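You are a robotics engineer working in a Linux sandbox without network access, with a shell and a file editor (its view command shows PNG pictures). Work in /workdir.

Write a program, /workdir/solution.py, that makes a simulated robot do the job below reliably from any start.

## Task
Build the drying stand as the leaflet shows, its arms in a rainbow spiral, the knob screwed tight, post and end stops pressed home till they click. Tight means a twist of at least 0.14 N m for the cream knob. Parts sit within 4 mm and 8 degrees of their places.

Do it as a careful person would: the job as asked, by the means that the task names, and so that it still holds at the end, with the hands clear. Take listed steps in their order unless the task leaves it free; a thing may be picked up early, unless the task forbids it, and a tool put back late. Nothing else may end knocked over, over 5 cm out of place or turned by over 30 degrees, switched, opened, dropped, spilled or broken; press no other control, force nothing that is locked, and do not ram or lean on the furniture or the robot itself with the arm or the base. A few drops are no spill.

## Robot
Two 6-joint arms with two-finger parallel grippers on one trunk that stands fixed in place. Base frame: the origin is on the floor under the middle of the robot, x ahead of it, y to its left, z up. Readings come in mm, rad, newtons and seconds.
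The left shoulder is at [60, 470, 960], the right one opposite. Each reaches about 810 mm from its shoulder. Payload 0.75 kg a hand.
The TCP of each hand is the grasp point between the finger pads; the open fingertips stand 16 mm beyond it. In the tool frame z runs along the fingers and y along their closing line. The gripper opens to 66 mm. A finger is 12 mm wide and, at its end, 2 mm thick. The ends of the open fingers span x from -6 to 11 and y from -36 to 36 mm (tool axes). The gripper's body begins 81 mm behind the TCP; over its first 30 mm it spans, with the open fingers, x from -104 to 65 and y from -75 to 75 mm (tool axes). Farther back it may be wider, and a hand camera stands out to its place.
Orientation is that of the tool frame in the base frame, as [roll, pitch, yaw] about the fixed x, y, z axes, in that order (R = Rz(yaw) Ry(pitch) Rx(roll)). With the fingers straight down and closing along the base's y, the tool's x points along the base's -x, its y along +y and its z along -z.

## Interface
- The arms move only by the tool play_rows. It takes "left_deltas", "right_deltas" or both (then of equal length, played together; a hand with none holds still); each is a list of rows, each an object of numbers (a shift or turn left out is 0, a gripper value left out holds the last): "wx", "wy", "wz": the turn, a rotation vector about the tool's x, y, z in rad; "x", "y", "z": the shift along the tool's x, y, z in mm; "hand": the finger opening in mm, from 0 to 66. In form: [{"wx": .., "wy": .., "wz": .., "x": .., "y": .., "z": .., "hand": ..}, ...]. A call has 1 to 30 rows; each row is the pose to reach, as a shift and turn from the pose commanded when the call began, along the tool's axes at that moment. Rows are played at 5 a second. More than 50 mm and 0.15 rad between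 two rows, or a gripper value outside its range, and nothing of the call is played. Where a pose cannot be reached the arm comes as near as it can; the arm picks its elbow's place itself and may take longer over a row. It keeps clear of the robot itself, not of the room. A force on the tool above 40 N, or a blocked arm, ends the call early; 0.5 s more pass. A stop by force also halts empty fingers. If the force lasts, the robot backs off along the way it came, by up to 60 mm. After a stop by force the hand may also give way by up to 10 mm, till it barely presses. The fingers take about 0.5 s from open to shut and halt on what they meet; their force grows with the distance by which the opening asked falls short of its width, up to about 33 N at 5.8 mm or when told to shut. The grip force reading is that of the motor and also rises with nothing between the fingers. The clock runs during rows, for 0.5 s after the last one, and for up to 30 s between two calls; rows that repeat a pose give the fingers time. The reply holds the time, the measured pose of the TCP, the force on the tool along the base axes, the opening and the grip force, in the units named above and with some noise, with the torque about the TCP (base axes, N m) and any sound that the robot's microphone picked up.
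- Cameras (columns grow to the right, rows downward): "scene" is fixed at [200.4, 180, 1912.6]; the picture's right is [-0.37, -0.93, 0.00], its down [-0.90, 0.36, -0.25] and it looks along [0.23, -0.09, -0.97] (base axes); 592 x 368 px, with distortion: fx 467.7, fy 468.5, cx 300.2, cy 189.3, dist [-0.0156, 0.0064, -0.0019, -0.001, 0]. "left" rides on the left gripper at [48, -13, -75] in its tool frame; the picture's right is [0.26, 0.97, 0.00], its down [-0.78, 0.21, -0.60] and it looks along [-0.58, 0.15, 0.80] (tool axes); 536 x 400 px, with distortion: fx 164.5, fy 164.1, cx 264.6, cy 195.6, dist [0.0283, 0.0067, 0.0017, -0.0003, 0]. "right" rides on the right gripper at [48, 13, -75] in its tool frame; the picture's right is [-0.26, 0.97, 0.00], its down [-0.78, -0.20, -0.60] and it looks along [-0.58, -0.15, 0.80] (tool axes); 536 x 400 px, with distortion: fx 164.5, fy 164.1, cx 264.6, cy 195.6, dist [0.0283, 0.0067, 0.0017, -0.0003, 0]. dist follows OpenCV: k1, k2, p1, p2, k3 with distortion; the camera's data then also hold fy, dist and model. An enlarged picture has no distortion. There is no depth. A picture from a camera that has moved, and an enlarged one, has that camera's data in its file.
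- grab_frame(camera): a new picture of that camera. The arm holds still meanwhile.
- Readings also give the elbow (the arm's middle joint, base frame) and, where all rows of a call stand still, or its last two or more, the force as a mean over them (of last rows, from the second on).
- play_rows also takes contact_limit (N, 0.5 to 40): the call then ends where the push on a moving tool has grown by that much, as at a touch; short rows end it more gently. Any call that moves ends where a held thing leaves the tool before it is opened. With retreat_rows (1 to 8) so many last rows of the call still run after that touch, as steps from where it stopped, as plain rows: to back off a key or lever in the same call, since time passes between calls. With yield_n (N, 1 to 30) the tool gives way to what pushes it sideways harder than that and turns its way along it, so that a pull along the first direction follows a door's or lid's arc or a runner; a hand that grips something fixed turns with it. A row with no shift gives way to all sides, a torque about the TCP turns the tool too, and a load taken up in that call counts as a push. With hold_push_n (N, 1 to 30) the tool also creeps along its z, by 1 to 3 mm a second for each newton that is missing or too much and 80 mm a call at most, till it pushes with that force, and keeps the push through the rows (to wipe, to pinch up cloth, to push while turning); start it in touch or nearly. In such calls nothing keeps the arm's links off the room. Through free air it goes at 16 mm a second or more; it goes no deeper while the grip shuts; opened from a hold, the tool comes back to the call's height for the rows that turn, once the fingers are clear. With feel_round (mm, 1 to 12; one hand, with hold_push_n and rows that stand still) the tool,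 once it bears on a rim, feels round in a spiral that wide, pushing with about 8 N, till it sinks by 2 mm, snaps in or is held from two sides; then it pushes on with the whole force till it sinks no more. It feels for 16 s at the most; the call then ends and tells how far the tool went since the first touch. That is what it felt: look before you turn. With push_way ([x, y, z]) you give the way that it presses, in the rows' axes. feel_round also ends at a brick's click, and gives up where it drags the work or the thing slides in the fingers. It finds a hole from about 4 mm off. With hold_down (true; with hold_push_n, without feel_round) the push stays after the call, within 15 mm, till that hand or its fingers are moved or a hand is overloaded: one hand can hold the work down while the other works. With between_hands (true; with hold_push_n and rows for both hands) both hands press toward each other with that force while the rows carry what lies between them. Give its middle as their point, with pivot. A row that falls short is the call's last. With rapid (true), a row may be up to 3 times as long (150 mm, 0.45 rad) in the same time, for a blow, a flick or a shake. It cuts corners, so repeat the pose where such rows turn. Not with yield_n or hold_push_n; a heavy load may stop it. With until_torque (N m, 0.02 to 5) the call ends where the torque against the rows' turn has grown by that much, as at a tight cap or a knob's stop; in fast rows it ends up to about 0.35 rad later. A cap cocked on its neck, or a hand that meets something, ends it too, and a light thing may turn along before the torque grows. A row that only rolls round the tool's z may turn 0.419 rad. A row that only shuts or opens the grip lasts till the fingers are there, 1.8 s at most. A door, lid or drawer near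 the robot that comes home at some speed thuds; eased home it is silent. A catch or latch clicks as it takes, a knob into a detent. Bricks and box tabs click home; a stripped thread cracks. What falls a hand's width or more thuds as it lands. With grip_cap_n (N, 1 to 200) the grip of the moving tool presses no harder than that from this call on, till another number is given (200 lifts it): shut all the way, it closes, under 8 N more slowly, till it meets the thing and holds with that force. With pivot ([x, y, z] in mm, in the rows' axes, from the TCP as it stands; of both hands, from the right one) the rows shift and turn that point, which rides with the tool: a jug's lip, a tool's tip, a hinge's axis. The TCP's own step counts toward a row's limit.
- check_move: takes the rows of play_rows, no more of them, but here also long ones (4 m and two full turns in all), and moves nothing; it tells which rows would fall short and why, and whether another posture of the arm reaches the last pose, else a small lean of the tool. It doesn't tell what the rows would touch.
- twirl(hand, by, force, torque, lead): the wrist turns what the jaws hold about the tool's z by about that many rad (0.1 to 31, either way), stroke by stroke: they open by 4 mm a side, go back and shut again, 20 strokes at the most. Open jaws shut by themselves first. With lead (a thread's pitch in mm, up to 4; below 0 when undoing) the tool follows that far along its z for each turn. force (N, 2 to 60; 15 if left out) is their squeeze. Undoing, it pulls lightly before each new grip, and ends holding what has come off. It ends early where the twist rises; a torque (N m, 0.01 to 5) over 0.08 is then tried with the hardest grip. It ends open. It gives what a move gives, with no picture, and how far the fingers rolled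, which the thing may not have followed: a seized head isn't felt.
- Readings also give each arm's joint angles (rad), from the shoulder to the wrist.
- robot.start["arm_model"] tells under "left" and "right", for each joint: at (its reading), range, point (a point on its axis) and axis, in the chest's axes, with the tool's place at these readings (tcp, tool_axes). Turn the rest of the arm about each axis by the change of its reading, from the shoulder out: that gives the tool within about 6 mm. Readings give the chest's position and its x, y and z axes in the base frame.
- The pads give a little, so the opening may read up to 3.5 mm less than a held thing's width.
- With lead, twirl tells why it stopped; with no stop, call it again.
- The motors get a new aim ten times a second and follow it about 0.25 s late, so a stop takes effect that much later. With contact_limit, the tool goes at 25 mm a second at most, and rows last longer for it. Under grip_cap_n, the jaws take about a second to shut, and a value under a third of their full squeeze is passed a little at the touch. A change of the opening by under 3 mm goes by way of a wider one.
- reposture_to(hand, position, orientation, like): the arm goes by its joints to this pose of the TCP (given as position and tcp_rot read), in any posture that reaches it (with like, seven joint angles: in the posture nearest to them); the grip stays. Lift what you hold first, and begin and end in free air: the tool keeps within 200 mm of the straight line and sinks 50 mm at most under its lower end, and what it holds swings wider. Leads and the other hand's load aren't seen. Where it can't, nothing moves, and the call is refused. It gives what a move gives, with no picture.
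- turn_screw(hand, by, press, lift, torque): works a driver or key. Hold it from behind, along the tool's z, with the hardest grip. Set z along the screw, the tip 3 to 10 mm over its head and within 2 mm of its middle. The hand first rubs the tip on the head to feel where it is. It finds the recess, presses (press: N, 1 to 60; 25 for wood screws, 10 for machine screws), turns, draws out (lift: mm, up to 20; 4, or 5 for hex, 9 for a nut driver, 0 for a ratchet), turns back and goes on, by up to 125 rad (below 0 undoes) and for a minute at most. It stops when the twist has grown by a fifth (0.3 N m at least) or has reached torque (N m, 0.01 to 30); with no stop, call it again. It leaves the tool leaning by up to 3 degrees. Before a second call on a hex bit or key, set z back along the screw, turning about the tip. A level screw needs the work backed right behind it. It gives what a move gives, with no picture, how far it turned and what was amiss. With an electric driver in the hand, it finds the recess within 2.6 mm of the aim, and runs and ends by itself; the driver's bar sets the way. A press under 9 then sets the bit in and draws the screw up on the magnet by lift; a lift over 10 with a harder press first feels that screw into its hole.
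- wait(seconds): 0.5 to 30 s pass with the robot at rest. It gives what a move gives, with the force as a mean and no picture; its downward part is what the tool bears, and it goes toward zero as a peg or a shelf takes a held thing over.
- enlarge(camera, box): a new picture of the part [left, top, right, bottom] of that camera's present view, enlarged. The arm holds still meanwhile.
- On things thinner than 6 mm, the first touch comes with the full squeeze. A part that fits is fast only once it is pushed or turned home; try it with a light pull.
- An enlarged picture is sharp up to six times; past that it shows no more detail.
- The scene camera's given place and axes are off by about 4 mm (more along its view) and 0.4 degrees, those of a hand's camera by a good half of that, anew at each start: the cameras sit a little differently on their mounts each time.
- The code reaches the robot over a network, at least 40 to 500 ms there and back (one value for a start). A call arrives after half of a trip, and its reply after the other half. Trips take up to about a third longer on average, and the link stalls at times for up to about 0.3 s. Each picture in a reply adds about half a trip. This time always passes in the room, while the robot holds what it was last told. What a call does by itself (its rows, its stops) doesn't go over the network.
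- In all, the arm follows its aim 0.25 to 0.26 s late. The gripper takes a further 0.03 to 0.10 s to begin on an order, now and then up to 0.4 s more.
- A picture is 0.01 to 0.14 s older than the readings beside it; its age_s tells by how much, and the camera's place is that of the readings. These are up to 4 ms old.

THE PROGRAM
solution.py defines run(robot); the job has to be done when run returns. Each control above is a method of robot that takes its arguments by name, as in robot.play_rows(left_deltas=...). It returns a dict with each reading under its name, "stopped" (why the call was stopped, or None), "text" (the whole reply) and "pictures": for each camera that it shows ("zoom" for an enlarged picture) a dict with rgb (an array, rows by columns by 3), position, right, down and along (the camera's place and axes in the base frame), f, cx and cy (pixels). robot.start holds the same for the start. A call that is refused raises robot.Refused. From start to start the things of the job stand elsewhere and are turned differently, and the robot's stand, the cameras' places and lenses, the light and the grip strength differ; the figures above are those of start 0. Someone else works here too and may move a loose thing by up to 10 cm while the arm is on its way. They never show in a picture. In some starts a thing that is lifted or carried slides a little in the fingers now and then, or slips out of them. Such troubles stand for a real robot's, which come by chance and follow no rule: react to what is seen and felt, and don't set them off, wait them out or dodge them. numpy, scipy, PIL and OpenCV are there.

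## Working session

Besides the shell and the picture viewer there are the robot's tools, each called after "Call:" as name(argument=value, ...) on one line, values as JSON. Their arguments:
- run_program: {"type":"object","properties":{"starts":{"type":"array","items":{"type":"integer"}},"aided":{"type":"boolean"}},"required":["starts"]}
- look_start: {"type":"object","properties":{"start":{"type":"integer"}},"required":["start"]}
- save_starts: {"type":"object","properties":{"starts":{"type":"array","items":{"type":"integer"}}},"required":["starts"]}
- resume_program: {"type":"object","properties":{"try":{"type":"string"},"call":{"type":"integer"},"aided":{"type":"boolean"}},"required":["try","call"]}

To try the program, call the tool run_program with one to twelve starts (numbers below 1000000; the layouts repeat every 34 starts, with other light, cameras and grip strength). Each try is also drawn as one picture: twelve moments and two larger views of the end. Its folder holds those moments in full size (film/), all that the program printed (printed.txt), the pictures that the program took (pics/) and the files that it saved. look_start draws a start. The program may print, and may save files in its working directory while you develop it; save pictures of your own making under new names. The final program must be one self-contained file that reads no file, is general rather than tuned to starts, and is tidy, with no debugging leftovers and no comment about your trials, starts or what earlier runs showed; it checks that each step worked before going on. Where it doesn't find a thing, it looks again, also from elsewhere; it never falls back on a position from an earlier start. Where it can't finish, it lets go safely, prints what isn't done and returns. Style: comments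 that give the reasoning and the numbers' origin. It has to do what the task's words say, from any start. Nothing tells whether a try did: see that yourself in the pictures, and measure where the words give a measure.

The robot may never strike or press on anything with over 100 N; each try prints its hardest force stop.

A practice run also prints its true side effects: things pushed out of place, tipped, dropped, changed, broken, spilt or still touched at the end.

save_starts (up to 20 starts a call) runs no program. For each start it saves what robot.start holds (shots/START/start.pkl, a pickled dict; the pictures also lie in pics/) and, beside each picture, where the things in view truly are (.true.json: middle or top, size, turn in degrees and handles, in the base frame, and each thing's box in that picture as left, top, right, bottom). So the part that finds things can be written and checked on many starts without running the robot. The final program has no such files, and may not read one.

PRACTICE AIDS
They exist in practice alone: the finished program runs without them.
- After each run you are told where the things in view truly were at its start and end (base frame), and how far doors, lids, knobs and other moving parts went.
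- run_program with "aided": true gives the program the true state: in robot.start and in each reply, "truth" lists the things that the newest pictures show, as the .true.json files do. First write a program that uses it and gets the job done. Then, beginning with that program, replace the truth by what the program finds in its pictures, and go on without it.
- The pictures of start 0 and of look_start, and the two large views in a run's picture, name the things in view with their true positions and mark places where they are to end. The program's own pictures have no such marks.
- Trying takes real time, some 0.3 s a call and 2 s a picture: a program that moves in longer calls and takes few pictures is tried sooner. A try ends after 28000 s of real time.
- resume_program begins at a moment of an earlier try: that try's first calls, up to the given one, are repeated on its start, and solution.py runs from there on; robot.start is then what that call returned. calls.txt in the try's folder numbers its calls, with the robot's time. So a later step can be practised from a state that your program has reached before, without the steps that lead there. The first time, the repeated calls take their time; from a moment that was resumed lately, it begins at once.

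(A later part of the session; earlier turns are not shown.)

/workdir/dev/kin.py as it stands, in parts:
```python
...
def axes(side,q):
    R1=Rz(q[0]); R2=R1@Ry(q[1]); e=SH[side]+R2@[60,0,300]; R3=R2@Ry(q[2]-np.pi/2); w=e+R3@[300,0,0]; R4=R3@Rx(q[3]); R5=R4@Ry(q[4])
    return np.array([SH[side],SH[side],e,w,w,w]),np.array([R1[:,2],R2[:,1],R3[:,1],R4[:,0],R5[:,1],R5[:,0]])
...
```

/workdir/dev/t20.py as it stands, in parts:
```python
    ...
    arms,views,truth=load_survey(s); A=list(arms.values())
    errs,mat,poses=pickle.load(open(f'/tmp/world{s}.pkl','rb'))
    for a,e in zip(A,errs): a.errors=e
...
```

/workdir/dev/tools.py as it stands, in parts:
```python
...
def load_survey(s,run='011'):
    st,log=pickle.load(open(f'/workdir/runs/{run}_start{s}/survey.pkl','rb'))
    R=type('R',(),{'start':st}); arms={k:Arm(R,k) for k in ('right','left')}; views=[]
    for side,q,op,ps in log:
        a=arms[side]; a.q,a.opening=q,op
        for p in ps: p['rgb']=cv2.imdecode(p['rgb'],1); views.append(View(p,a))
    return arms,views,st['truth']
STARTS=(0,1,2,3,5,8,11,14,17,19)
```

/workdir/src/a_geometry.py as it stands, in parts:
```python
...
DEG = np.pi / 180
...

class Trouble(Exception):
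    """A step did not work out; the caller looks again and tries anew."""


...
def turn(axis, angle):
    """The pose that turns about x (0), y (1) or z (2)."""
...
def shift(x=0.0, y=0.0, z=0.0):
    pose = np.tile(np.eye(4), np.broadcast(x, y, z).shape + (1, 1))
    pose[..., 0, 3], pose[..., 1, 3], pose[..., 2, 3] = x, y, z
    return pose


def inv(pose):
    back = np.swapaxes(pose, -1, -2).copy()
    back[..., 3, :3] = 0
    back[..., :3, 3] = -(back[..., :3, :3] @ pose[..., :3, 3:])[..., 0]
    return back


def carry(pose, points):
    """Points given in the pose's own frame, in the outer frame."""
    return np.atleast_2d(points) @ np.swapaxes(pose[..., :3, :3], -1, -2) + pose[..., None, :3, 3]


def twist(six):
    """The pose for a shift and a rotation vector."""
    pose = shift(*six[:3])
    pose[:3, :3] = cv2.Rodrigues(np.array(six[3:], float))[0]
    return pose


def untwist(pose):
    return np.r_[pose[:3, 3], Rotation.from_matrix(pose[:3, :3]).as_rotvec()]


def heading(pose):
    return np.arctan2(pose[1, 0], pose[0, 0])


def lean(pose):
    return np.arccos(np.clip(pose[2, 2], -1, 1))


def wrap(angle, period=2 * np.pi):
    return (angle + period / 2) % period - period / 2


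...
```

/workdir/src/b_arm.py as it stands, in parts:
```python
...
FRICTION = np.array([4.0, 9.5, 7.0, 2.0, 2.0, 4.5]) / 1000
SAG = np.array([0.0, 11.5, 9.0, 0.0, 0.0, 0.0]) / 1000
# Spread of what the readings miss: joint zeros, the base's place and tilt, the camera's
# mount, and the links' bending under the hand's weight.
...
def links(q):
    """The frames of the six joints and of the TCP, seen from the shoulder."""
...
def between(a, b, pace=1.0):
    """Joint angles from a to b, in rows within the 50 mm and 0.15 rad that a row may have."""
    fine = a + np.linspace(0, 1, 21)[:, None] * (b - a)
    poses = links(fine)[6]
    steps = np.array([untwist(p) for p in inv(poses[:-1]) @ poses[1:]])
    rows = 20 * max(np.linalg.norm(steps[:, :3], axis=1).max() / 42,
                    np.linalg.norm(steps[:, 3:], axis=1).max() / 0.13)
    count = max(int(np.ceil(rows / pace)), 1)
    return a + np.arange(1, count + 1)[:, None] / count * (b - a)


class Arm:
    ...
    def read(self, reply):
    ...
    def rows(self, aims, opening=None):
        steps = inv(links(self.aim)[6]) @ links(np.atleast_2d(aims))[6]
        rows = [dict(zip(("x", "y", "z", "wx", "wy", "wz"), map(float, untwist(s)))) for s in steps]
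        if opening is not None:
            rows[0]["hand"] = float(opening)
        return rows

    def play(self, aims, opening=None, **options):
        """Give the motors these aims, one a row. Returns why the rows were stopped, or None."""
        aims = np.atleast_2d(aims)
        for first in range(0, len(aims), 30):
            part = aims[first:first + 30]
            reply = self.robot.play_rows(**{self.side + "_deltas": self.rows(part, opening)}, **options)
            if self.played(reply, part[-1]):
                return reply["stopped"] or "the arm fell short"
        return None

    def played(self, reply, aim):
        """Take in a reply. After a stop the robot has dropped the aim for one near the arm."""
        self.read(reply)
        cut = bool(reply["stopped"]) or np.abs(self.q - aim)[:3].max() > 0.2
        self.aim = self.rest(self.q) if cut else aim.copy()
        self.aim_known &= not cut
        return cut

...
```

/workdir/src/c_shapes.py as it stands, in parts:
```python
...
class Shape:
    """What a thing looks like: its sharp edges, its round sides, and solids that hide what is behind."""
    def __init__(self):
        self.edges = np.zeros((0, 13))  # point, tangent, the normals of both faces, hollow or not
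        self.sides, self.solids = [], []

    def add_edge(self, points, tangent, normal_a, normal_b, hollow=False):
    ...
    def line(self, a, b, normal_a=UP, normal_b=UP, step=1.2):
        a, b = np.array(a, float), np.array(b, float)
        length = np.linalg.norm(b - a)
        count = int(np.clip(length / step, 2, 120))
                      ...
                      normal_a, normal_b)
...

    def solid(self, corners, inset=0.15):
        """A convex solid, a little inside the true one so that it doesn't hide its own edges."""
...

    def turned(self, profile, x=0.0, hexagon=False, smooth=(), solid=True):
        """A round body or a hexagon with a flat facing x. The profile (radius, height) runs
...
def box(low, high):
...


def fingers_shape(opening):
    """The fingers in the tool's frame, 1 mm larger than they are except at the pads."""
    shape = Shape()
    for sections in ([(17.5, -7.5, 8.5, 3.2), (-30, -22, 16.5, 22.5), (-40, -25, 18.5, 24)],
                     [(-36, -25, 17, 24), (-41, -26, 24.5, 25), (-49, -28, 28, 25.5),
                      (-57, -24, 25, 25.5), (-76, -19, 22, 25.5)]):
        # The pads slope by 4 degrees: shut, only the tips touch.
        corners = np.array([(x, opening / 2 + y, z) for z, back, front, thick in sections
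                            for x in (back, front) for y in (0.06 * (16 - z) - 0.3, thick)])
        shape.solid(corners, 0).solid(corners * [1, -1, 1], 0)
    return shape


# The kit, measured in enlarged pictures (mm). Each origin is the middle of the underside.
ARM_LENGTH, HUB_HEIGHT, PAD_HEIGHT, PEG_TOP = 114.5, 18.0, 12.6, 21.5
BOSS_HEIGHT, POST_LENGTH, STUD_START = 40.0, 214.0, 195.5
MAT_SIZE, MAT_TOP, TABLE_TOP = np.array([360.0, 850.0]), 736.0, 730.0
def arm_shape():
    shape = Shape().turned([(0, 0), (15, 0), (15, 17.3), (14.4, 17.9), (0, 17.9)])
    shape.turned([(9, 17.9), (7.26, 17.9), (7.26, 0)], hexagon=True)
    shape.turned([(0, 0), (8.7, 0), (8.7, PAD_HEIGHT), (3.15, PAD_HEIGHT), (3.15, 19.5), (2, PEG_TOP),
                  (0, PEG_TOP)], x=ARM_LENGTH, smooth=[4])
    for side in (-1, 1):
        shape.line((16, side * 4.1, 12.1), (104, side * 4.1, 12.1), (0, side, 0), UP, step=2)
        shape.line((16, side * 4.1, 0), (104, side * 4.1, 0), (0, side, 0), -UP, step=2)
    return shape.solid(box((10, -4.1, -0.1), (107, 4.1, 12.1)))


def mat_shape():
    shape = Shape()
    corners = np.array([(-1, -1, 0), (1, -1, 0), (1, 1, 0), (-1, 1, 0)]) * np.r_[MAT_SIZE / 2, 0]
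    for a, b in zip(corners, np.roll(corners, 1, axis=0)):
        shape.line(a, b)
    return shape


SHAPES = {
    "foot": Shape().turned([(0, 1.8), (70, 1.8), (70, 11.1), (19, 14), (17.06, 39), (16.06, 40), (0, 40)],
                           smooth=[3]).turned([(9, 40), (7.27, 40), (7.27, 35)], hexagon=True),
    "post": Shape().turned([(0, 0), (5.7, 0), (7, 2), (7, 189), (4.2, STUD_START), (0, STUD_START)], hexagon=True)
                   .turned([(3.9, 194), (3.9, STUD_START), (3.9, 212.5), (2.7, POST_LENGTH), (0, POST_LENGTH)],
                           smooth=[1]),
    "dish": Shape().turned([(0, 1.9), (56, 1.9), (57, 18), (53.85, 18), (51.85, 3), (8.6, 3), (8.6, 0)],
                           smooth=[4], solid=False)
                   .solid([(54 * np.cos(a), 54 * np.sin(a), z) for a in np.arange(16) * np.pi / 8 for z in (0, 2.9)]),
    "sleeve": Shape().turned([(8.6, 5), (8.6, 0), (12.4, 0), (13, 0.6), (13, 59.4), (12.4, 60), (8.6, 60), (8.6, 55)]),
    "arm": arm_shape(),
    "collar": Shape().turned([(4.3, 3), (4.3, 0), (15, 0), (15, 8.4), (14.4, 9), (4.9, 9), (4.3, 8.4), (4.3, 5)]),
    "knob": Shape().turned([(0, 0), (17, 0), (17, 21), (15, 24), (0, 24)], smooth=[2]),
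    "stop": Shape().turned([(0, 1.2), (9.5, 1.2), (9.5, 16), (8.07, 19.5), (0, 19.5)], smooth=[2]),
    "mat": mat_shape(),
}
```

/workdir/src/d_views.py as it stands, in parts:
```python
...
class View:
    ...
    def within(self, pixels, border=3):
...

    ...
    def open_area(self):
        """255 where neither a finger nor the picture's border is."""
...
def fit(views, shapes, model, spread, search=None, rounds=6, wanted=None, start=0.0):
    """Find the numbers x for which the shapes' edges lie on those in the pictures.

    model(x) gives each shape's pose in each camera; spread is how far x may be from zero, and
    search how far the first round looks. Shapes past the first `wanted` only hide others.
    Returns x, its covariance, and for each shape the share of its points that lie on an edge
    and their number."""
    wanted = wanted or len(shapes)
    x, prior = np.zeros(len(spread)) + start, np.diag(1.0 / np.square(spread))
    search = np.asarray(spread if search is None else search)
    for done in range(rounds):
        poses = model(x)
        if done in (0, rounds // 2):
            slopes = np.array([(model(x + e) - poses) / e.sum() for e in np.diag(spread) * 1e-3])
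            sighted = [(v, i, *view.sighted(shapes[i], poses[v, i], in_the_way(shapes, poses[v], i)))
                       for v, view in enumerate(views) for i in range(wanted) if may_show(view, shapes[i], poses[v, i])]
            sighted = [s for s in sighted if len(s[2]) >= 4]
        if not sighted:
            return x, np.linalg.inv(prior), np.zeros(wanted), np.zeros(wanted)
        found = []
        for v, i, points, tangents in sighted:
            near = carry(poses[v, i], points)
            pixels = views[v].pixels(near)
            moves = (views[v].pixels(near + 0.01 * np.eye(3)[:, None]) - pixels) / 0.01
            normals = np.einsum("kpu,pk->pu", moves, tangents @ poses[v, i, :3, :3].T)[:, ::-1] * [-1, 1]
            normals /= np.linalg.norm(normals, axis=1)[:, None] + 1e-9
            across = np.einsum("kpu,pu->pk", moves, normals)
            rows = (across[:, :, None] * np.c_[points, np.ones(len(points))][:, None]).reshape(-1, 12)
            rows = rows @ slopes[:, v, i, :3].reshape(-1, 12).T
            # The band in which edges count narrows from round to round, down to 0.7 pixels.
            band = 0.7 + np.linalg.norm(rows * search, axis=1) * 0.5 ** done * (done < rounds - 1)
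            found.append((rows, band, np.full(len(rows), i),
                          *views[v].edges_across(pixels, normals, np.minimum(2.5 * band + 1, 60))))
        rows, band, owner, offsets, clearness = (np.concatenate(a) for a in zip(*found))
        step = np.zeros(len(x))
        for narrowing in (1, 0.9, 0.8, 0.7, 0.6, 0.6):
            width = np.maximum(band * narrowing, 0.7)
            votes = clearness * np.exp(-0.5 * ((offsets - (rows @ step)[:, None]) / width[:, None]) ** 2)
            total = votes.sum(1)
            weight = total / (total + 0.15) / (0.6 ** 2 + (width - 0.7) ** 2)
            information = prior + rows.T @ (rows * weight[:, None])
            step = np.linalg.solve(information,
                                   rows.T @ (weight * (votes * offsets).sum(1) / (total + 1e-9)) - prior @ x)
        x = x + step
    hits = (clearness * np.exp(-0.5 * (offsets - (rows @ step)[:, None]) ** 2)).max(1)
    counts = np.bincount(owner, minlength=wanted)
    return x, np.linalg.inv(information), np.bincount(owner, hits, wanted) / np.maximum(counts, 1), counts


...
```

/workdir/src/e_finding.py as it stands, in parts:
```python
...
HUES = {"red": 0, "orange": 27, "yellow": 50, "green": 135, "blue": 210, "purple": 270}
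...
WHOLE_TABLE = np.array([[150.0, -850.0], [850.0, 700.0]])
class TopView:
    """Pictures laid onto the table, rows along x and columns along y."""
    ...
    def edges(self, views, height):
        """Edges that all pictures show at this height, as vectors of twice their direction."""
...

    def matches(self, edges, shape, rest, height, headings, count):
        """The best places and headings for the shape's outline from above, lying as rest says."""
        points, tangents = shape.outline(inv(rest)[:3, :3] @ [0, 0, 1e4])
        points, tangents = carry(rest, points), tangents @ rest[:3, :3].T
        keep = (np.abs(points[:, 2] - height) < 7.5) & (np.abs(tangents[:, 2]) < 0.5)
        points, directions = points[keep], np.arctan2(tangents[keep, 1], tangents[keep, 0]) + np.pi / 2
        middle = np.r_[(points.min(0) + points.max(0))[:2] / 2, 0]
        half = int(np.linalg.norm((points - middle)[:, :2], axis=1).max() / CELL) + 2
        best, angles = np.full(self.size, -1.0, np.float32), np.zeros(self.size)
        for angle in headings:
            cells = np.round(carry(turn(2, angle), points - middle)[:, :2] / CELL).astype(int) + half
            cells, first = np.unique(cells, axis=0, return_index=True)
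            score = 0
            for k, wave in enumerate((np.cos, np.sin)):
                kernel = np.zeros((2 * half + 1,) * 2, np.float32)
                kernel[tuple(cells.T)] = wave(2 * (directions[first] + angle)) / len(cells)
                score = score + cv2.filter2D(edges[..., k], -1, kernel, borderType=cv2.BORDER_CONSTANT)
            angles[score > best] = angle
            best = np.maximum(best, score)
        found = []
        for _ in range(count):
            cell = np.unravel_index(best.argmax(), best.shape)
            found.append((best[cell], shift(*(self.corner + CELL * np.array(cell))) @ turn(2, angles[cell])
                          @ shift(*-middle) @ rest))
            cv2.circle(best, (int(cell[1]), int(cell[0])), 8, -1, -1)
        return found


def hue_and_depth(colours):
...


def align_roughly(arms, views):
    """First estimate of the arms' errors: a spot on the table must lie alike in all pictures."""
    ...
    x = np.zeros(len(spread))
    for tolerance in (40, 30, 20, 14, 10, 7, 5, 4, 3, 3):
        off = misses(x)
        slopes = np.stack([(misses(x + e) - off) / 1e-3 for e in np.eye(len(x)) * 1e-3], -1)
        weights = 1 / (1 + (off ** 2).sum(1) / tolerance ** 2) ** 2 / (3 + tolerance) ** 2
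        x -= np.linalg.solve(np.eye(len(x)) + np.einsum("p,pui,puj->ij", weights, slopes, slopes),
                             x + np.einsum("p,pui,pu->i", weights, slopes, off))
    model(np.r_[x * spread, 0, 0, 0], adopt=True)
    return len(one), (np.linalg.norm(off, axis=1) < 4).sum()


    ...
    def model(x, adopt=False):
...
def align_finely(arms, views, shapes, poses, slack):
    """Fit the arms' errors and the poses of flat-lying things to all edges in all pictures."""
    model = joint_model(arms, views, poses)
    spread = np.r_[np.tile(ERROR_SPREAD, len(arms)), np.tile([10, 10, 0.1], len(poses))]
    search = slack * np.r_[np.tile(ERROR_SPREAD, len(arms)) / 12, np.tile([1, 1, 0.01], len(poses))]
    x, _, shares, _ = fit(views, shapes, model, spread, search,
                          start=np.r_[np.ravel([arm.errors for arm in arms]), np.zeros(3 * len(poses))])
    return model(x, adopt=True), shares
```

View /tmp/a.png

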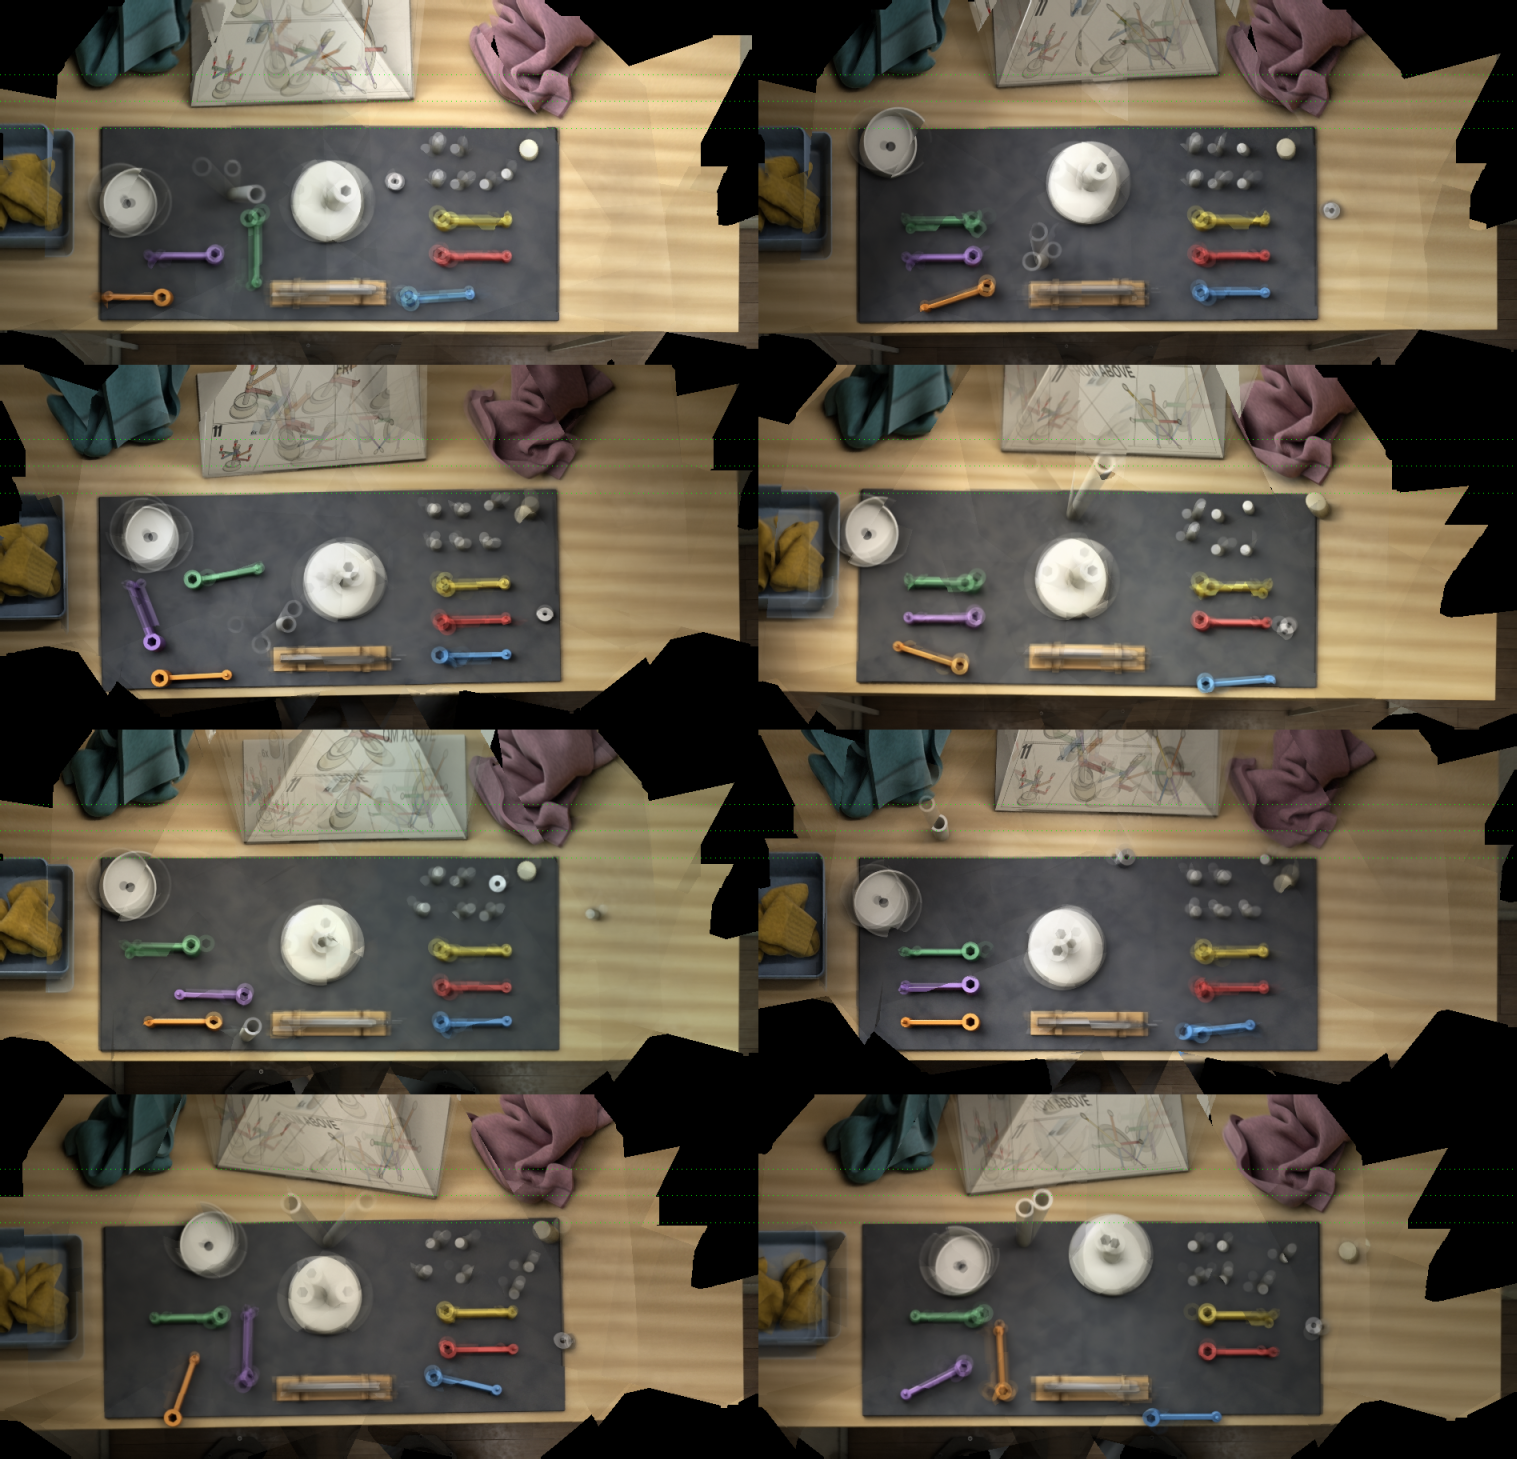

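View /tmp/b.png

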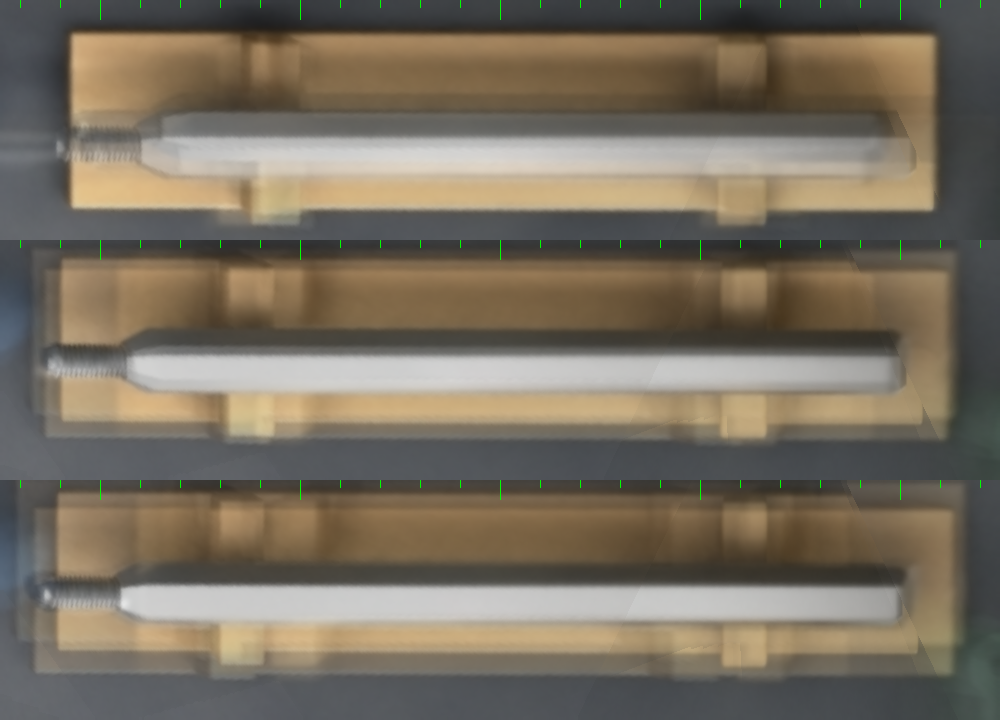

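```bash
cd /workdir/src; python3 - <<'E'
import re
def sub(f,a,b,n=1):
    s=open(f).read(); assert a in s,(f,a); open(f,'w').write(s.replace(a,b,n))
# ---- shapes: blocks, cradle, finger table
sub('c_shapes.py','''        self.sides, self.solids = [], []
''','''        self.sides, self.solids, self.blocks = [], [], []

    def block(self, radius, top, a=(0, 0), b=None):
        """Room that the thing takes up: an upright cylinder, drawn out from a to b."""
        self.blocks.append((np.array(a, float), np.array(b or a, float), radius, top))
        return self

    def distance(self, points):
        """How far points in the shape's own frame are from its blocks; below zero inside."""
        gaps = []
        for a, b, radius, top in self.blocks:
            along = np.clip((points[..., :2] - a) @ (b - a) / ((b - a) @ (b - a) + 1e-9), 0, 1)
            aside = np.linalg.norm(points[..., :2] - a - along[..., None] * (b - a), axis=-1) - radius
            above = np.abs(points[..., 2] - top / 2) - top / 2
            gaps.append(np.where((aside > 0) & (above > 0), np.hypot(aside, above), np.maximum(aside, above)))
        return np.min(gaps, axis=0)
''')
s=open('c_shapes.py').read()
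a=s.index('def fingers_shape'); b=s.index('# The kit, measured')
s=s[:a]+'''# A finger from its tip up, 1 mm larger than it is: the tool's z, its x from and to, its thickness.
FINGER = np.array([(17.5, -7.5, 8.5, 3.2), (-30, -22, 16.5, 22.5), (-38, -25, 18, 24), (-41, -26, 24.5, 25),
                   (-49, -28, 28, 25.5), (-57, -24, 25, 25.5), (-76, -19, 22, 25.5)])


def finger_points(sections, opening):
    """Points round these sections of a finger. Its pad slopes by 4 degrees: shut, only the tips touch."""
    return np.array([(x, opening / 2 + y, z) for z, back, front, thick in sections
                     for x in (back, 0, front) for y in (0.06 * (16 - z) - 0.3, thick)])


def fingers_shape(opening):
    shape = Shape()
    for corners in (finger_points(FINGER[:3], opening), finger_points(FINGER[2:], opening)):
        shape.solid(corners, 0).solid(corners * [1, -1, 1], 0)
    return shape


'''+s[b:]
s=s.replace('''    return shape.solid(box((10, -4.1, -0.1), (107, 4.1, 12.1)))
''','''    shape.block(15, HUB_HEIGHT).block(4.1, 12.1, b=(ARM_LENGTH, 0)).block(8.7, PEG_TOP, (ARM_LENGTH, 0))
    return shape.solid(box((10, -4.1, -0.1), (107, 4.1, 12.1)))
''')
a=s.index('def mat_shape'); b=s.index('SHAPES = {')
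s=s[:a]+'''def plate_shape(size, height):
    shape = Shape()
    corners = np.array([(-1, -1, 1), (1, -1, 1), (1, 1, 1), (-1, 1, 1)]) * np.r_[np.divide(size, 2), height]
    for a, b in zip(corners, np.roll(corners, 1, axis=0)):
        shape.line(a, b, step=2)
    return shape


'''+s[b:]
a=s.index('SHAPES = {')
s=s[:a]+'''SHAPES = {
    "foot": Shape().turned([(0, 1.8), (70, 1.8), (70, 11.1), (19, 14), (17.06, 39), (16.06, 40), (0, 40)], smooth=[3])
    .turned([(9, 40), (7.27, 40), (7.27, 35)], hexagon=True).block(70, 13).block(18.5, BOSS_HEIGHT),
    "post": Shape().turned([(0, 0), (5.7, 0), (7, 2), (7, 189), (4.2, STUD_START), (0, STUD_START)], hexagon=True)
    .turned([(3.9, 194), (3.9, STUD_START), (3.9, 212.5), (2.7, POST_LENGTH), (0, POST_LENGTH)], smooth=[1])
    .block(8, 192).block(4, POST_LENGTH),
    "dish": Shape().turned([(0, 1.9), (56, 1.9), (57, 18), (53.85, 18), (51.85, 3), (8.6, 3), (8.6, 0)],
                           smooth=[4], solid=False).block(57, 18)
    .solid([(54 * np.cos(a), 54 * np.sin(a), z) for a in np.arange(16) * np.pi / 8 for z in (0, 2.9)]),
    "sleeve": Shape().turned([(8.6, 5), (8.6, 0), (12.4, 0), (13, 0.6), (13, 59.4), (12.4, 60), (8.6, 60), (8.6, 55)])
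    .block(13, 60),
    "arm": arm_shape(),
    "collar": Shape().turned([(4.3, 3), (4.3, 0), (15, 0), (15, 8.4), (14.4, 9), (4.9, 9), (4.3, 8.4), (4.3, 5)])
    .block(15, 9),
    "knob": Shape().turned([(0, 0), (17, 0), (17, 21), (15, 24), (0, 24)], smooth=[2]).block(17, 24),
    "stop": Shape().turned([(0, 1.2), (9.5, 1.2), (9.5, 16), (8.07, 19.5), (0, 19.5)], smooth=[2]).block(9.5, 19.5),
    "cradle": plate_shape((214, 44), 3).block(24, 3, (-90, 0), (90, 0))
    .block(6.5, 25, (-62, -16), (-62, 16)).block(6.5, 25, (62, -16), (62, 16)),
    "mat": plate_shape(MAT_SIZE, 0),
    # The leaflet stands 25 mm or more behind the mat, and low things lie on both sides of it.
    "behind": Shape().block(100, 330, (310, -130), (310, 190)).block(100, 50, (300, -420), (300, 480))
    .block(100, 60, (-50, 575), (150, 575)),
}
'''
open('c_shapes.py','w').write(s)
# ---- fit returns hits and counts per view and shape
sub('d_views.py','''    Returns x, its covariance, and for each shape the share of its points that lie on an edge
    and their number."""''','''    Returns x and, for each view and shape, how many points lie on an edge and how many there are."""''')
sub('d_views.py','''            return x, np.linalg.inv(prior), np.zeros(wanted), np.zeros(wanted)''','''            return x, *np.zeros((2, len(views), wanted))''')
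sub('d_views.py','np.full(len(rows), i),','np.full(len(rows), v * wanted + i),')
sub('d_views.py','''    counts = np.bincount(owner, minlength=wanted)
    return x, np.linalg.inv(information), np.bincount(owner, hits, wanted) / np.maximum(counts, 1), counts
''','''    fit.cov = np.linalg.inv(information)  # dev
    return x, *(np.bincount(owner, w, len(views) * wanted).reshape(-1, wanted) for w in (hits, None))
''')
sub('e_finding.py','''    x, _, shares, _ = fit(views, shapes, model, spread, search,
                          start=np.r_[np.ravel([arm.errors for arm in arms]), np.zeros(3 * len(poses))])
    return model(x, adopt=True), shares''','''    start = np.r_[np.ravel([arm.errors for arm in arms]), np.zeros(3 * len(poses))]
    return model(fit(views, shapes, model, spread, search, start=start)[0], adopt=True)''')
sub('e_finding.py','''    return len(one), (np.linalg.norm(off, axis=1) < 4).sum()
''','')
sub('a_geometry.py','''

class Trouble''','''
from devlog import note  # dev


class Trouble''')
# ---- arm: stiffness, follow
sub('b_arm.py','''# Spread of what''','''# The motors' torque for each radian of lag (N mm), from the force readings beside that lag.
STIFFNESS = np.array([43, 265, 227, 10, 37, 10]) * 1000.0
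# Spread of what''')
sub('b_arm.py','''        aims = np.atleast_2d(aims)
        for first''','''        aims = np.concatenate([between(a, b) for a, b in itertools.pairwise([self.aim, *np.atleast_2d(aims)])])
        for first''')
sub('b_arm.py','''    def played(self''','''    def follow(self, path, opening=None, **options):
        """Bring the readings along this path: each joint's aim leads it by its friction."""
        lead, aims = np.zeros(6), []
        for a, b in itertools.pairwise([self.q, *path]):
            lead = np.clip(lead + (b - a) / 0.002, -1, 1)
            aims.append(self.rest(b) + lead * FRICTION)
        return self.play(aims + aims[-1:], opening, **options)

    def played(self''')
sub('b_arm.py','''    fine = a + np.linspace(0, 1, 21)[:, None] * (b - a)
    poses = links(fine)[6]
    steps = np.array([untwist(p) for p in inv(poses[:-1]) @ poses[1:]])
    rows = 20 * max(np.linalg.norm(steps[:, :3], axis=1).max() / 42,
                    np.linalg.norm(steps[:, 3:], axis=1).max() / 0.13)
''','''    poses = links(np.linspace(a, b, 11))[6]
    steps = untwist(inv(poses[:-1]) @ poses[1:])
    rows = 10 * (np.linalg.norm(steps.reshape(-1, 2, 3), axis=2) / [47, 0.14]).max()
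''')
sub('a_geometry.py','''    return np.r_[pose[:3, 3], Rotation.from_matrix(pose[:3, :3]).as_rotvec()]''','''    return np.concatenate([pose[..., :3, 3], Rotation.from_matrix(pose[..., :3, :3]).as_rotvec()], -1)''')
sub('b_arm.py','''map(float, untwist(s)))) for s in steps]''','''step)) for step in untwist(steps).tolist()]''')
E
cat > f_world.py <<'E'
from e_finding import *

# ------------------------------------------------------ what lies where
FLAT, FLIPPED, LYING = np.eye(4), turn(0, np.pi), turn(1, np.pi / 2)
# The ways a thing may lie: its pose over the floor, the height of its clearest outline from
# above, and the headings to try (degrees: step and range). The first way is the usual one.
RESTS = {
    "foot": [(FLAT, 10, 1, 1)],
    "dish": [(FLAT, 20, 1, 1), (shift(z=18) @ FLIPPED, 14, 1, 1)],
    "arm": [(FLAT, 14, 3, 360), (shift(z=19) @ FLIPPED, 20, 3, 360), (shift(z=13) @ turn(0, np.pi / 2), 20, 3, 360)],
    "cradle": [(FLAT, 3, 1.5, 180)],
    "post": [(shift(z=7) @ LYING, 14, 2, 360)],
    "sleeve": [(FLAT, 60, 1, 1), (shift(z=13) @ LYING, 14, 6, 180)],
    "knob": [(FLAT, 20, 1, 1), (shift(z=17) @ LYING, 14, 10, 360)],
    "collar": [(FLAT, 10, 1, 1)],
    "stop": [(FLAT, 20, 1, 1), (shift(z=9.5) @ LYING, 10, 10, 360)],
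}
IN_CRADLE = shift(-100.3, 0, 18.6) @ LYING
STOPS = [f"{colour} arm's stop" for colour in HUES]
SURE = 0.55  # share of a part's outline that must lie on edges


class Part:
    def __init__(self, name, kind):
        self.name, self.kind = name, kind
        self.pose, self.state = None, "lost"  # or "loose", "held", "fitted"

    @property
    def shape(self):
        return SHAPES[self.kind]

    @property
    def middle(self):
        return carry(self.pose, self.shape.middle)[0]


def refine(views, things, frame, spread, search=None, others=(), rounds=6):
    """Fit one motion to all the things (shape, pose); spread and search are along the frame's axes.
    Returns the motion, and the share of the outlines on edges in all pictures and in the last."""
    cameras = inv(np.array([view.pose() for view in views]))[:, None]
    shapes, poses = zip(*things, *others)
    poses, moving = np.array(poses), np.arange(len(poses))[:, None, None] < len(things)

    def motion(x):
        return frame @ twist(x) @ inv(frame)

    x, hits, counts = fit(views, shapes, lambda x: cameras @ np.where(moving, motion(x) @ poses, poses),
                          np.array(spread, float), search, rounds, wanted=len(things))
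    return motion(x), hits.sum() / max(counts.sum(), 25), hits[-1].sum() / max(counts[-1].sum(), 25)


def best_views(views, point, count=8):
    """The pictures that show this place largest and from above."""
    def worth(view):
        camera = view.pose()
        near = carry(inv(camera), point)[0]
        pixel = view.pixels(near)
        if near[2] < 20 or not view.within(pixel, 10) or not view.open_area[int(pixel[1]), int(pixel[0])]:
            return 0
        return view.focal[0] * (camera[2, 3] - point[2]) / np.dot(near, near)
    return sorted([v for v in views if worth(v) > 0], key=worth)[-count:]


class World:
    """The mat and the parts, as last seen."""

    def __init__(self):
        kinds = {**{kind: kind for kind in RESTS if kind not in ("arm", "stop")},
                 **dict.fromkeys(HUES, "arm"), **dict.fromkeys(STOPS, "stop")}
        self.parts = {name: Part(name, kind) for name, kind in kinds.items()}
        self.mat = None

    def inside_mat(self, x, y):
        """How far a place is within the mat's edge; below zero outside."""
        back = inv(self.mat)
        return np.minimum(*[MAT_SIZE[k] / 2 - np.abs(back[k, 0] * x + back[k, 1] * y + back[k, 3]) for k in (0, 1)])

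    def floor(self, x, y):
        if self.mat is None:
            return MAT_TOP + 0 * x
        return np.where(self.inside_mat(x, y) > 0, MAT_TOP, TABLE_TOP)

    def others(self, *parts, around=None):
        """Shape and pose of all things but these that lie or stand somewhere known."""
        return [(p.shape, p.pose) for p in self.parts.values() if p not in parts and p.state in ("loose", "fitted")
                and (around is None or np.linalg.norm(p.middle - around) < 120 + p.shape.radius)]

    def taken(self, shape, pose):
        """Would a thing there share room with a part that is known already?"""
        points = carry(pose, shape.edges[::3, :3])
        return any(np.mean(other.distance(carry(inv(place), points)) < 1) > 0.15
                   for other, place in self.others(around=carry(pose, shape.middle)[0]))

    def guesses(self, kind, views, top, maps, ways):
        """Rough poses for a part of this kind, the likeliest first."""
        cradle = self.parts["cradle"]
        if kind == "post" and cradle.state == "loose":
            yield from (cradle.pose @ turn(2, way) @ IN_CRADLE for way in (0, np.pi))
        for rest, height, step, span in RESTS[kind][ways]:
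            if height not in maps:
                maps[height] = top.edges(views, height)
            for score, pose in top.matches(maps[height], SHAPES[kind], rest, height, np.arange(0, span, step) * DEG):
                if score > 0.15:
                    yield shift(z=self.floor(*carry(pose, SHAPES[kind].middle)[0, :2])) @ pose

    def checked(self, shape, pose, views):
        """Fit a guess to the pictures, flat as guessed and then free to lean. Returns share and pose."""
        middle = carry(pose, shape.middle)[0]
        near, others = best_views(views, middle), self.others(around=middle)
        if not near:
            return 0, pose
        flat, share, _ = refine(near, [(shape, pose)], shift(*middle), [5, 5, 1.5, 1e-3, 1e-3, 0.1],
                                [2, 2, 1, 0, 0, 0.02], others, rounds=4)
        if share < 0.7 and self.mat is not None and abs(self.inside_mat(*middle[:2])) < shape.radius + 3:
            tip = 4 / shape.radius  # it may lie across the mat's edge
            leaning, better, _ = refine(near, [(shape, pose)], shift(*middle), [5, 5, 4, 2 * tip, 2 * tip, 0.1],
                                        [2, 2, 2, tip, tip, 0.02], others)
            if better > share + 0.04:
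                return better, leaning @ pose
        return share, flat @ pose

    def search(self, views, kinds=RESTS, region=WHOLE_TABLE, sure=SURE):
        """Look for the lost parts of these kinds: big ones first, and the usual way of lying first."""
        top, maps = TopView(region, self.floor), {}
        for ways, kind in itertools.product((slice(0, 1), slice(1, None)), kinds):
            shape, lost = SHAPES[kind], [p for p in self.parts.values() if p.kind == kind and p.state == "lost"]
            found = []
            for pose in self.guesses(kind, views, top, maps, ways) if lost else ():
                if not self.taken(shape, pose):
                    found.append(self.checked(shape, pose, views))
                if len(found) >= 2 * len(lost) + 3 or sum(f[0] > 0.7 for f in found) >= len(lost) + (kind == "post"):
                    break
            for share, pose in sorted(found, key=lambda f: -f[0]):
                if share > sure and lost and not self.taken(shape, pose):
                    part = self.parts[colour_of(views, pose)] if kind == "arm" else lost[0]
                    if part in lost:
                        lost.remove(part)
                        part.pose, part.state = pose, "loose"
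                        note("found", part.name, share, pose[:3, 3], lean(pose) / DEG)  # dev
                elif share > 0.42: note("rejected", kind, share, pose[:3, 3])  # dev

    def find_mat(self, views):
        top = TopView(WHOLE_TABLE)
        headings = np.arange(-12, 12.1, 0.5) * DEG
        mat = shift(z=MAT_TOP) @ top.matches(top.edges(views, 0), SHAPES["mat"], FLAT, 0, headings)[0][1]
        self.mat = refine(views, [(SHAPES["mat"], mat)], mat, [8, 8, 0.01, 1e-5, 1e-5, 0.02],
                          [3, 3, 0, 0, 0, 0.005])[0] @ mat

    def calibrate(self, arms, views, slack):
        """Fit the arms' errors to the parts that lie flat, well within the mat or well off it."""
        flat = [p for p in self.parts.values() if p.state == "loose" and lean(p.pose) < 2 * DEG
                and np.ptp(self.floor(*carry(p.pose, p.shape.edges[:, :3])[:, :2].T)) == 0]
        if len(flat) < 4:
            raise Trouble("too few parts are in sight")
        poses = [shift(*p.pose[:2, 3], self.floor(*p.middle[:2])) @ turn(2, heading(p.pose)) for p in flat]
        for part, pose in zip(flat, align_finely(arms, views, [p.shape for p in flat], poses, slack)):
            part.pose = pose

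    def take_stock(self, arms, views):
        """From the first pictures: the arms' errors, by the big parts, and then all that lies there."""
        align_roughly(arms, views)
        self.search(views, ["foot", "dish", "arm"], sure=0.3)
        self.calibrate(arms, views, 2.0)
        self.calibrate(arms, views, 0.7)
        self.find_mat(views)
        for part in self.parts.values():
            part.state = "lost"
        self.search(views)
        self.calibrate(arms, views, 0.4)


def colour_of(views, pose):
    """The colour of the arm that lies there, from the hues along its bar."""
    points = carry(pose, [(x, 0, 8) for x in range(20, 105, 5)])
    colours = []
    for view in best_views(views, carry(pose, SHAPES["arm"].middle)[0]):
        pixels = view.pixels(carry(inv(view.pose()), points))
        columns, rows = pixels[view.within(pixels)].round().astype(int).T
        colours.append(view.rgb[rows, columns][view.open_area[rows, columns] > 0])
    hue, saturation, _ = hue_and_depth(np.concatenate(colours)[None])
    mean = np.angle(np.sum(saturation * np.exp(1j * hue * DEG)), deg=True)
    return min(HUES, key=lambda name: abs(wrap(mean - HUES[name], 360)))
E
sed -i 's/def matches(self, edges, shape, rest, height, headings, count):/def matches(self, edges, shape, rest, height, headings):/; s/for _ in range(count):/for _ in range(40):/' e_finding.py
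cat > devlog.py <<'E'
import numpy as np,time,sys
OUT=[sys.stdout]; CALLS=[0]
def fmt(a):
    if isinstance(a,(float,np.floating)): return f'{a:.2f}'
    if isinstance(a,np.ndarray): return '['+' '.join(f'{v:.1f}' for v in a.ravel())+']'
    return str(a)
def note(*a):
    print(f'{CALLS[0]:4d}',*map(fmt,a),file=OUT[0],flush=True)
E
cd ../dev; cat > t17.py <<'E'
from tools import *
from f_world import *
import devlog,io
for s in (STARTS if len(sys.argv)<2 else map(int,sys.argv[1:])):
    arms,views,truth=load_survey(s); A=list(arms.values()); t=time.time()
    W=World(); devlog.OUT[0]=o=io.StringIO()
    W.take_stock(A,views); L=o.getvalue().split('\n')
    sh={l[11:l.index(' 0.')]:l[l.index(' 0.')+3:][:2] for l in L if 'found' in l}
    T=np.array([t['centre'] for t in truth])
    print(s,round(time.time()-t),' '.join(f"{p.kind[:3]}:"+(f"{sh[p.name]}/{np.linalg.norm(T-p.middle,axis=1).min():.0f}"+(f"/L{lean(p.pose)/DEG:.0f}" if lean(p.pose)>.05 else '') if p.state=='loose' else 'LOST') for p in W.parts.values()))
    print('   ',[l[14:] for l in L if 'rejected' in l and 'arm' not in l])
    pickle.dump(([a.errors for a in A],W),open(f'/tmp/world{s}.pkl','wb'))
E
export OMP_NUM_THREADS=1 OPENBLAS_NUM_THREADS=1; (python3 t17.py 0 1 2 3 5 > /tmp/o1 2>&1 & python3 t17.py 8 11 14 17 19 > /tmp/o2 2>&1; wait); cat /tmp/o1 /tmp/o2
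```

```text
0 40 foo:77/3 dis:91/4 cra:83/16 pos:82/3/L90 sle:81/4 kno:71/97 col:76/3 arm:84/2 arm:75/4 arm:85/3 arm:80/3 arm:84/2 arm:80/4 sto:81/43 sto:80/4 sto:78/4 sto:78/4 sto:77/4 sto:76/4
    ['post 0.78 [378.5 -58.3 754.8]']
1 42 foo:79/2 dis:90/3 cra:82/18 pos:82/2/L90 sle:81/2 kno:69/94 col:76/2 arm:80/2 arm:82/2 arm:85/2 arm:80/3 arm:78/2 arm:82/3 sto:79/48 sto:78/2 sto:77/3 sto:76/2 sto:74/2 sto:73/3
    ['post 0.77 [378.5 -53.6 755.2]', 'knob 0.65 [444.3 -174.3 729.5]', 'knob 0.63 [507.6 256.0 729.7]', 'knob 0.61 [509.3 -174.1 729.4]']
2 36 foo:80/7 dis:90/10 cra:86/19 pos:80/4/L90 sle:78/5 kno:66/94 col:70/9 arm:83/8 arm:84/6 arm:85/9 arm:83/8 arm:80/7 arm:83/8 sto:78/10 sto:76/9 sto:75/10 sto:74/9 sto:73/61 sto:70/10
    ['dish 0.55 [504.5 424.1 732.0]', 'post 0.79 [281.3 0.3 754.7]', 'knob 0.66 [244.0 403.1 727.0]', 'collar 0.42 [814.9 410.8 728.8]']
3 34 foo:72/7 dis:83/11 cra:80/16 pos:79/5/L90 sle:70/9 kno:64/165/L12 col:79/6 arm:80/5 arm:78/9 arm:81/5 arm:79/10 arm:77/3 arm:78/9 sto:82/62 sto:78/7 sto:76/7 sto:76/8 sto:73/7 sto:66/8
    ['dish 0.44 [606.1 400.8 732.8]', 'post 0.74 [380.0 -109.2 754.2]', 'knob 0.67 [514.1 198.3 729.6]', 'knob 0.63 [365.6 223.3 729.4]', 'knob 0.60 [333.1 -237.4 729.6]', 'knob 0.57 [447.6 199.9 732.6]']
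5 34 foo:77/2 dis:91/3 cra:81/17 pos:80/2/L90 sle:84/1 kno:59/56 col:78/1 arm:79/1 arm:79/2 arm:80/1 arm:82/2 arm:75/1 arm:77/2 sto:77/2 sto:76/190 sto:75/1 sto:74/1 sto:72/2 sto:71/1
    ['post 0.75 [328.3 -55.6 754.0]', 'knob 0.67 [377.7 200.0 729.5]', 'knob 0.65 [328.7 -175.6 729.5]', 'knob 0.52 [326.8 254.0 735.7]', 'knob 0.45 [391.6 -176.5 733.7]']
8 36 foo:81/4 dis:90/4 cra:83/17 pos:81/3/L90 sle:80/5 kno:65/98 col:74/3 arm:79/3 arm:79/5 arm:81/3 arm:82/4 arm:79/3 arm:83/5 sto:72/3 sto:72/3 sto:71/3 sto:71/3 sto:70/104 sto:67/3
    ['dish 0.43 [508.1 480.4 734.1]', 'post 0.72 [282.5 -6.7 754.4]', 'knob 0.62 [412.5 -126.0 729.6]', 'knob 0.61 [347.6 -126.0 729.3]', 'knob 0.53 [346.3 302.7 735.2]']
11 47 foo:81/7 dis:79/9 cra:82/20 pos:82/5/L90 sle:82/9 kno:LOST col:72/10/L19 arm:80/8 arm:75/7 arm:83/9 arm:76/6 arm:76/8 arm:78/6 sto:80/56 sto:79/10 sto:76/9 sto:74/10 sto:73/9 sto:72/10
    ['post 0.76 [331.8 -99.9 755.4]', 'knob 0.76 [349.6 -194.2 729.5]']
14 37 foo:80/3 dis:84/4 cra:84/18 pos:83/3/L90 sle:72/4 kno:70/152 col:76/3 arm:78/3 arm:76/3 arm:83/4 arm:76/3 arm:67/2/L18 arm:76/2 sto:80/4 sto:76/3 sto:75/4 sto:74/4 sto:71/3 sto:68/65
    ['post 0.76 [328.2 -152.6 754.7]', 'knob 0.65 [457.1 156.7 729.5]', 'knob 0.63 [365.1 185.3 729.4]', 'knob 0.48 [392.2 -272.3 736.5]']
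17 33 foo:83/6 dis:84/9 cra:83/19 pos:82/4/L90 sle:80/5 kno:55/59 col:80/5 arm:81/5 arm:79/6 arm:83/5 arm:75/6 arm:79/4 arm:77/6 sto:84/48 sto:80/6 sto:79/6 sto:78/6 sto:76/6 sto:74/6
    ['dish 0.57 [616.9 346.1 727.0]', 'post 0.75 [328.3 -101.7 754.6]', 'knob 0.68 [390.1 208.5 729.5]', 'knob 0.53 [341.7 302.7 735.5]', 'knob 0.47 [393.0 -221.0 732.9]', 'knob 0.46 [327.4 -222.4 735.8]']
19 35 foo:75/1 dis:81/5 cra:81/18 pos:78/2/L90 sle:LOST kno:69/95 col:80/3 arm:82/2 arm:76/5 arm:86/2 arm:71/3 arm:77/3 arm:74/4 sto:77/2 sto:77/2 sto:77/3 sto:77/3 sto:74/2 sto:73/134
    ['post 0.77 [379.2 -51.1 755.2]', 'sleeve 0.47 [328.9 333.8 729.3]', 'sleeve 0.42 [628.6 -340.5 729.3]', 'knob 0.63 [508.1 -174.9 729.4]', 'knob 0.60 [443.1 -174.3 729.3]', 'knob 0.48 [369.6 -204.5 736.1]']
```

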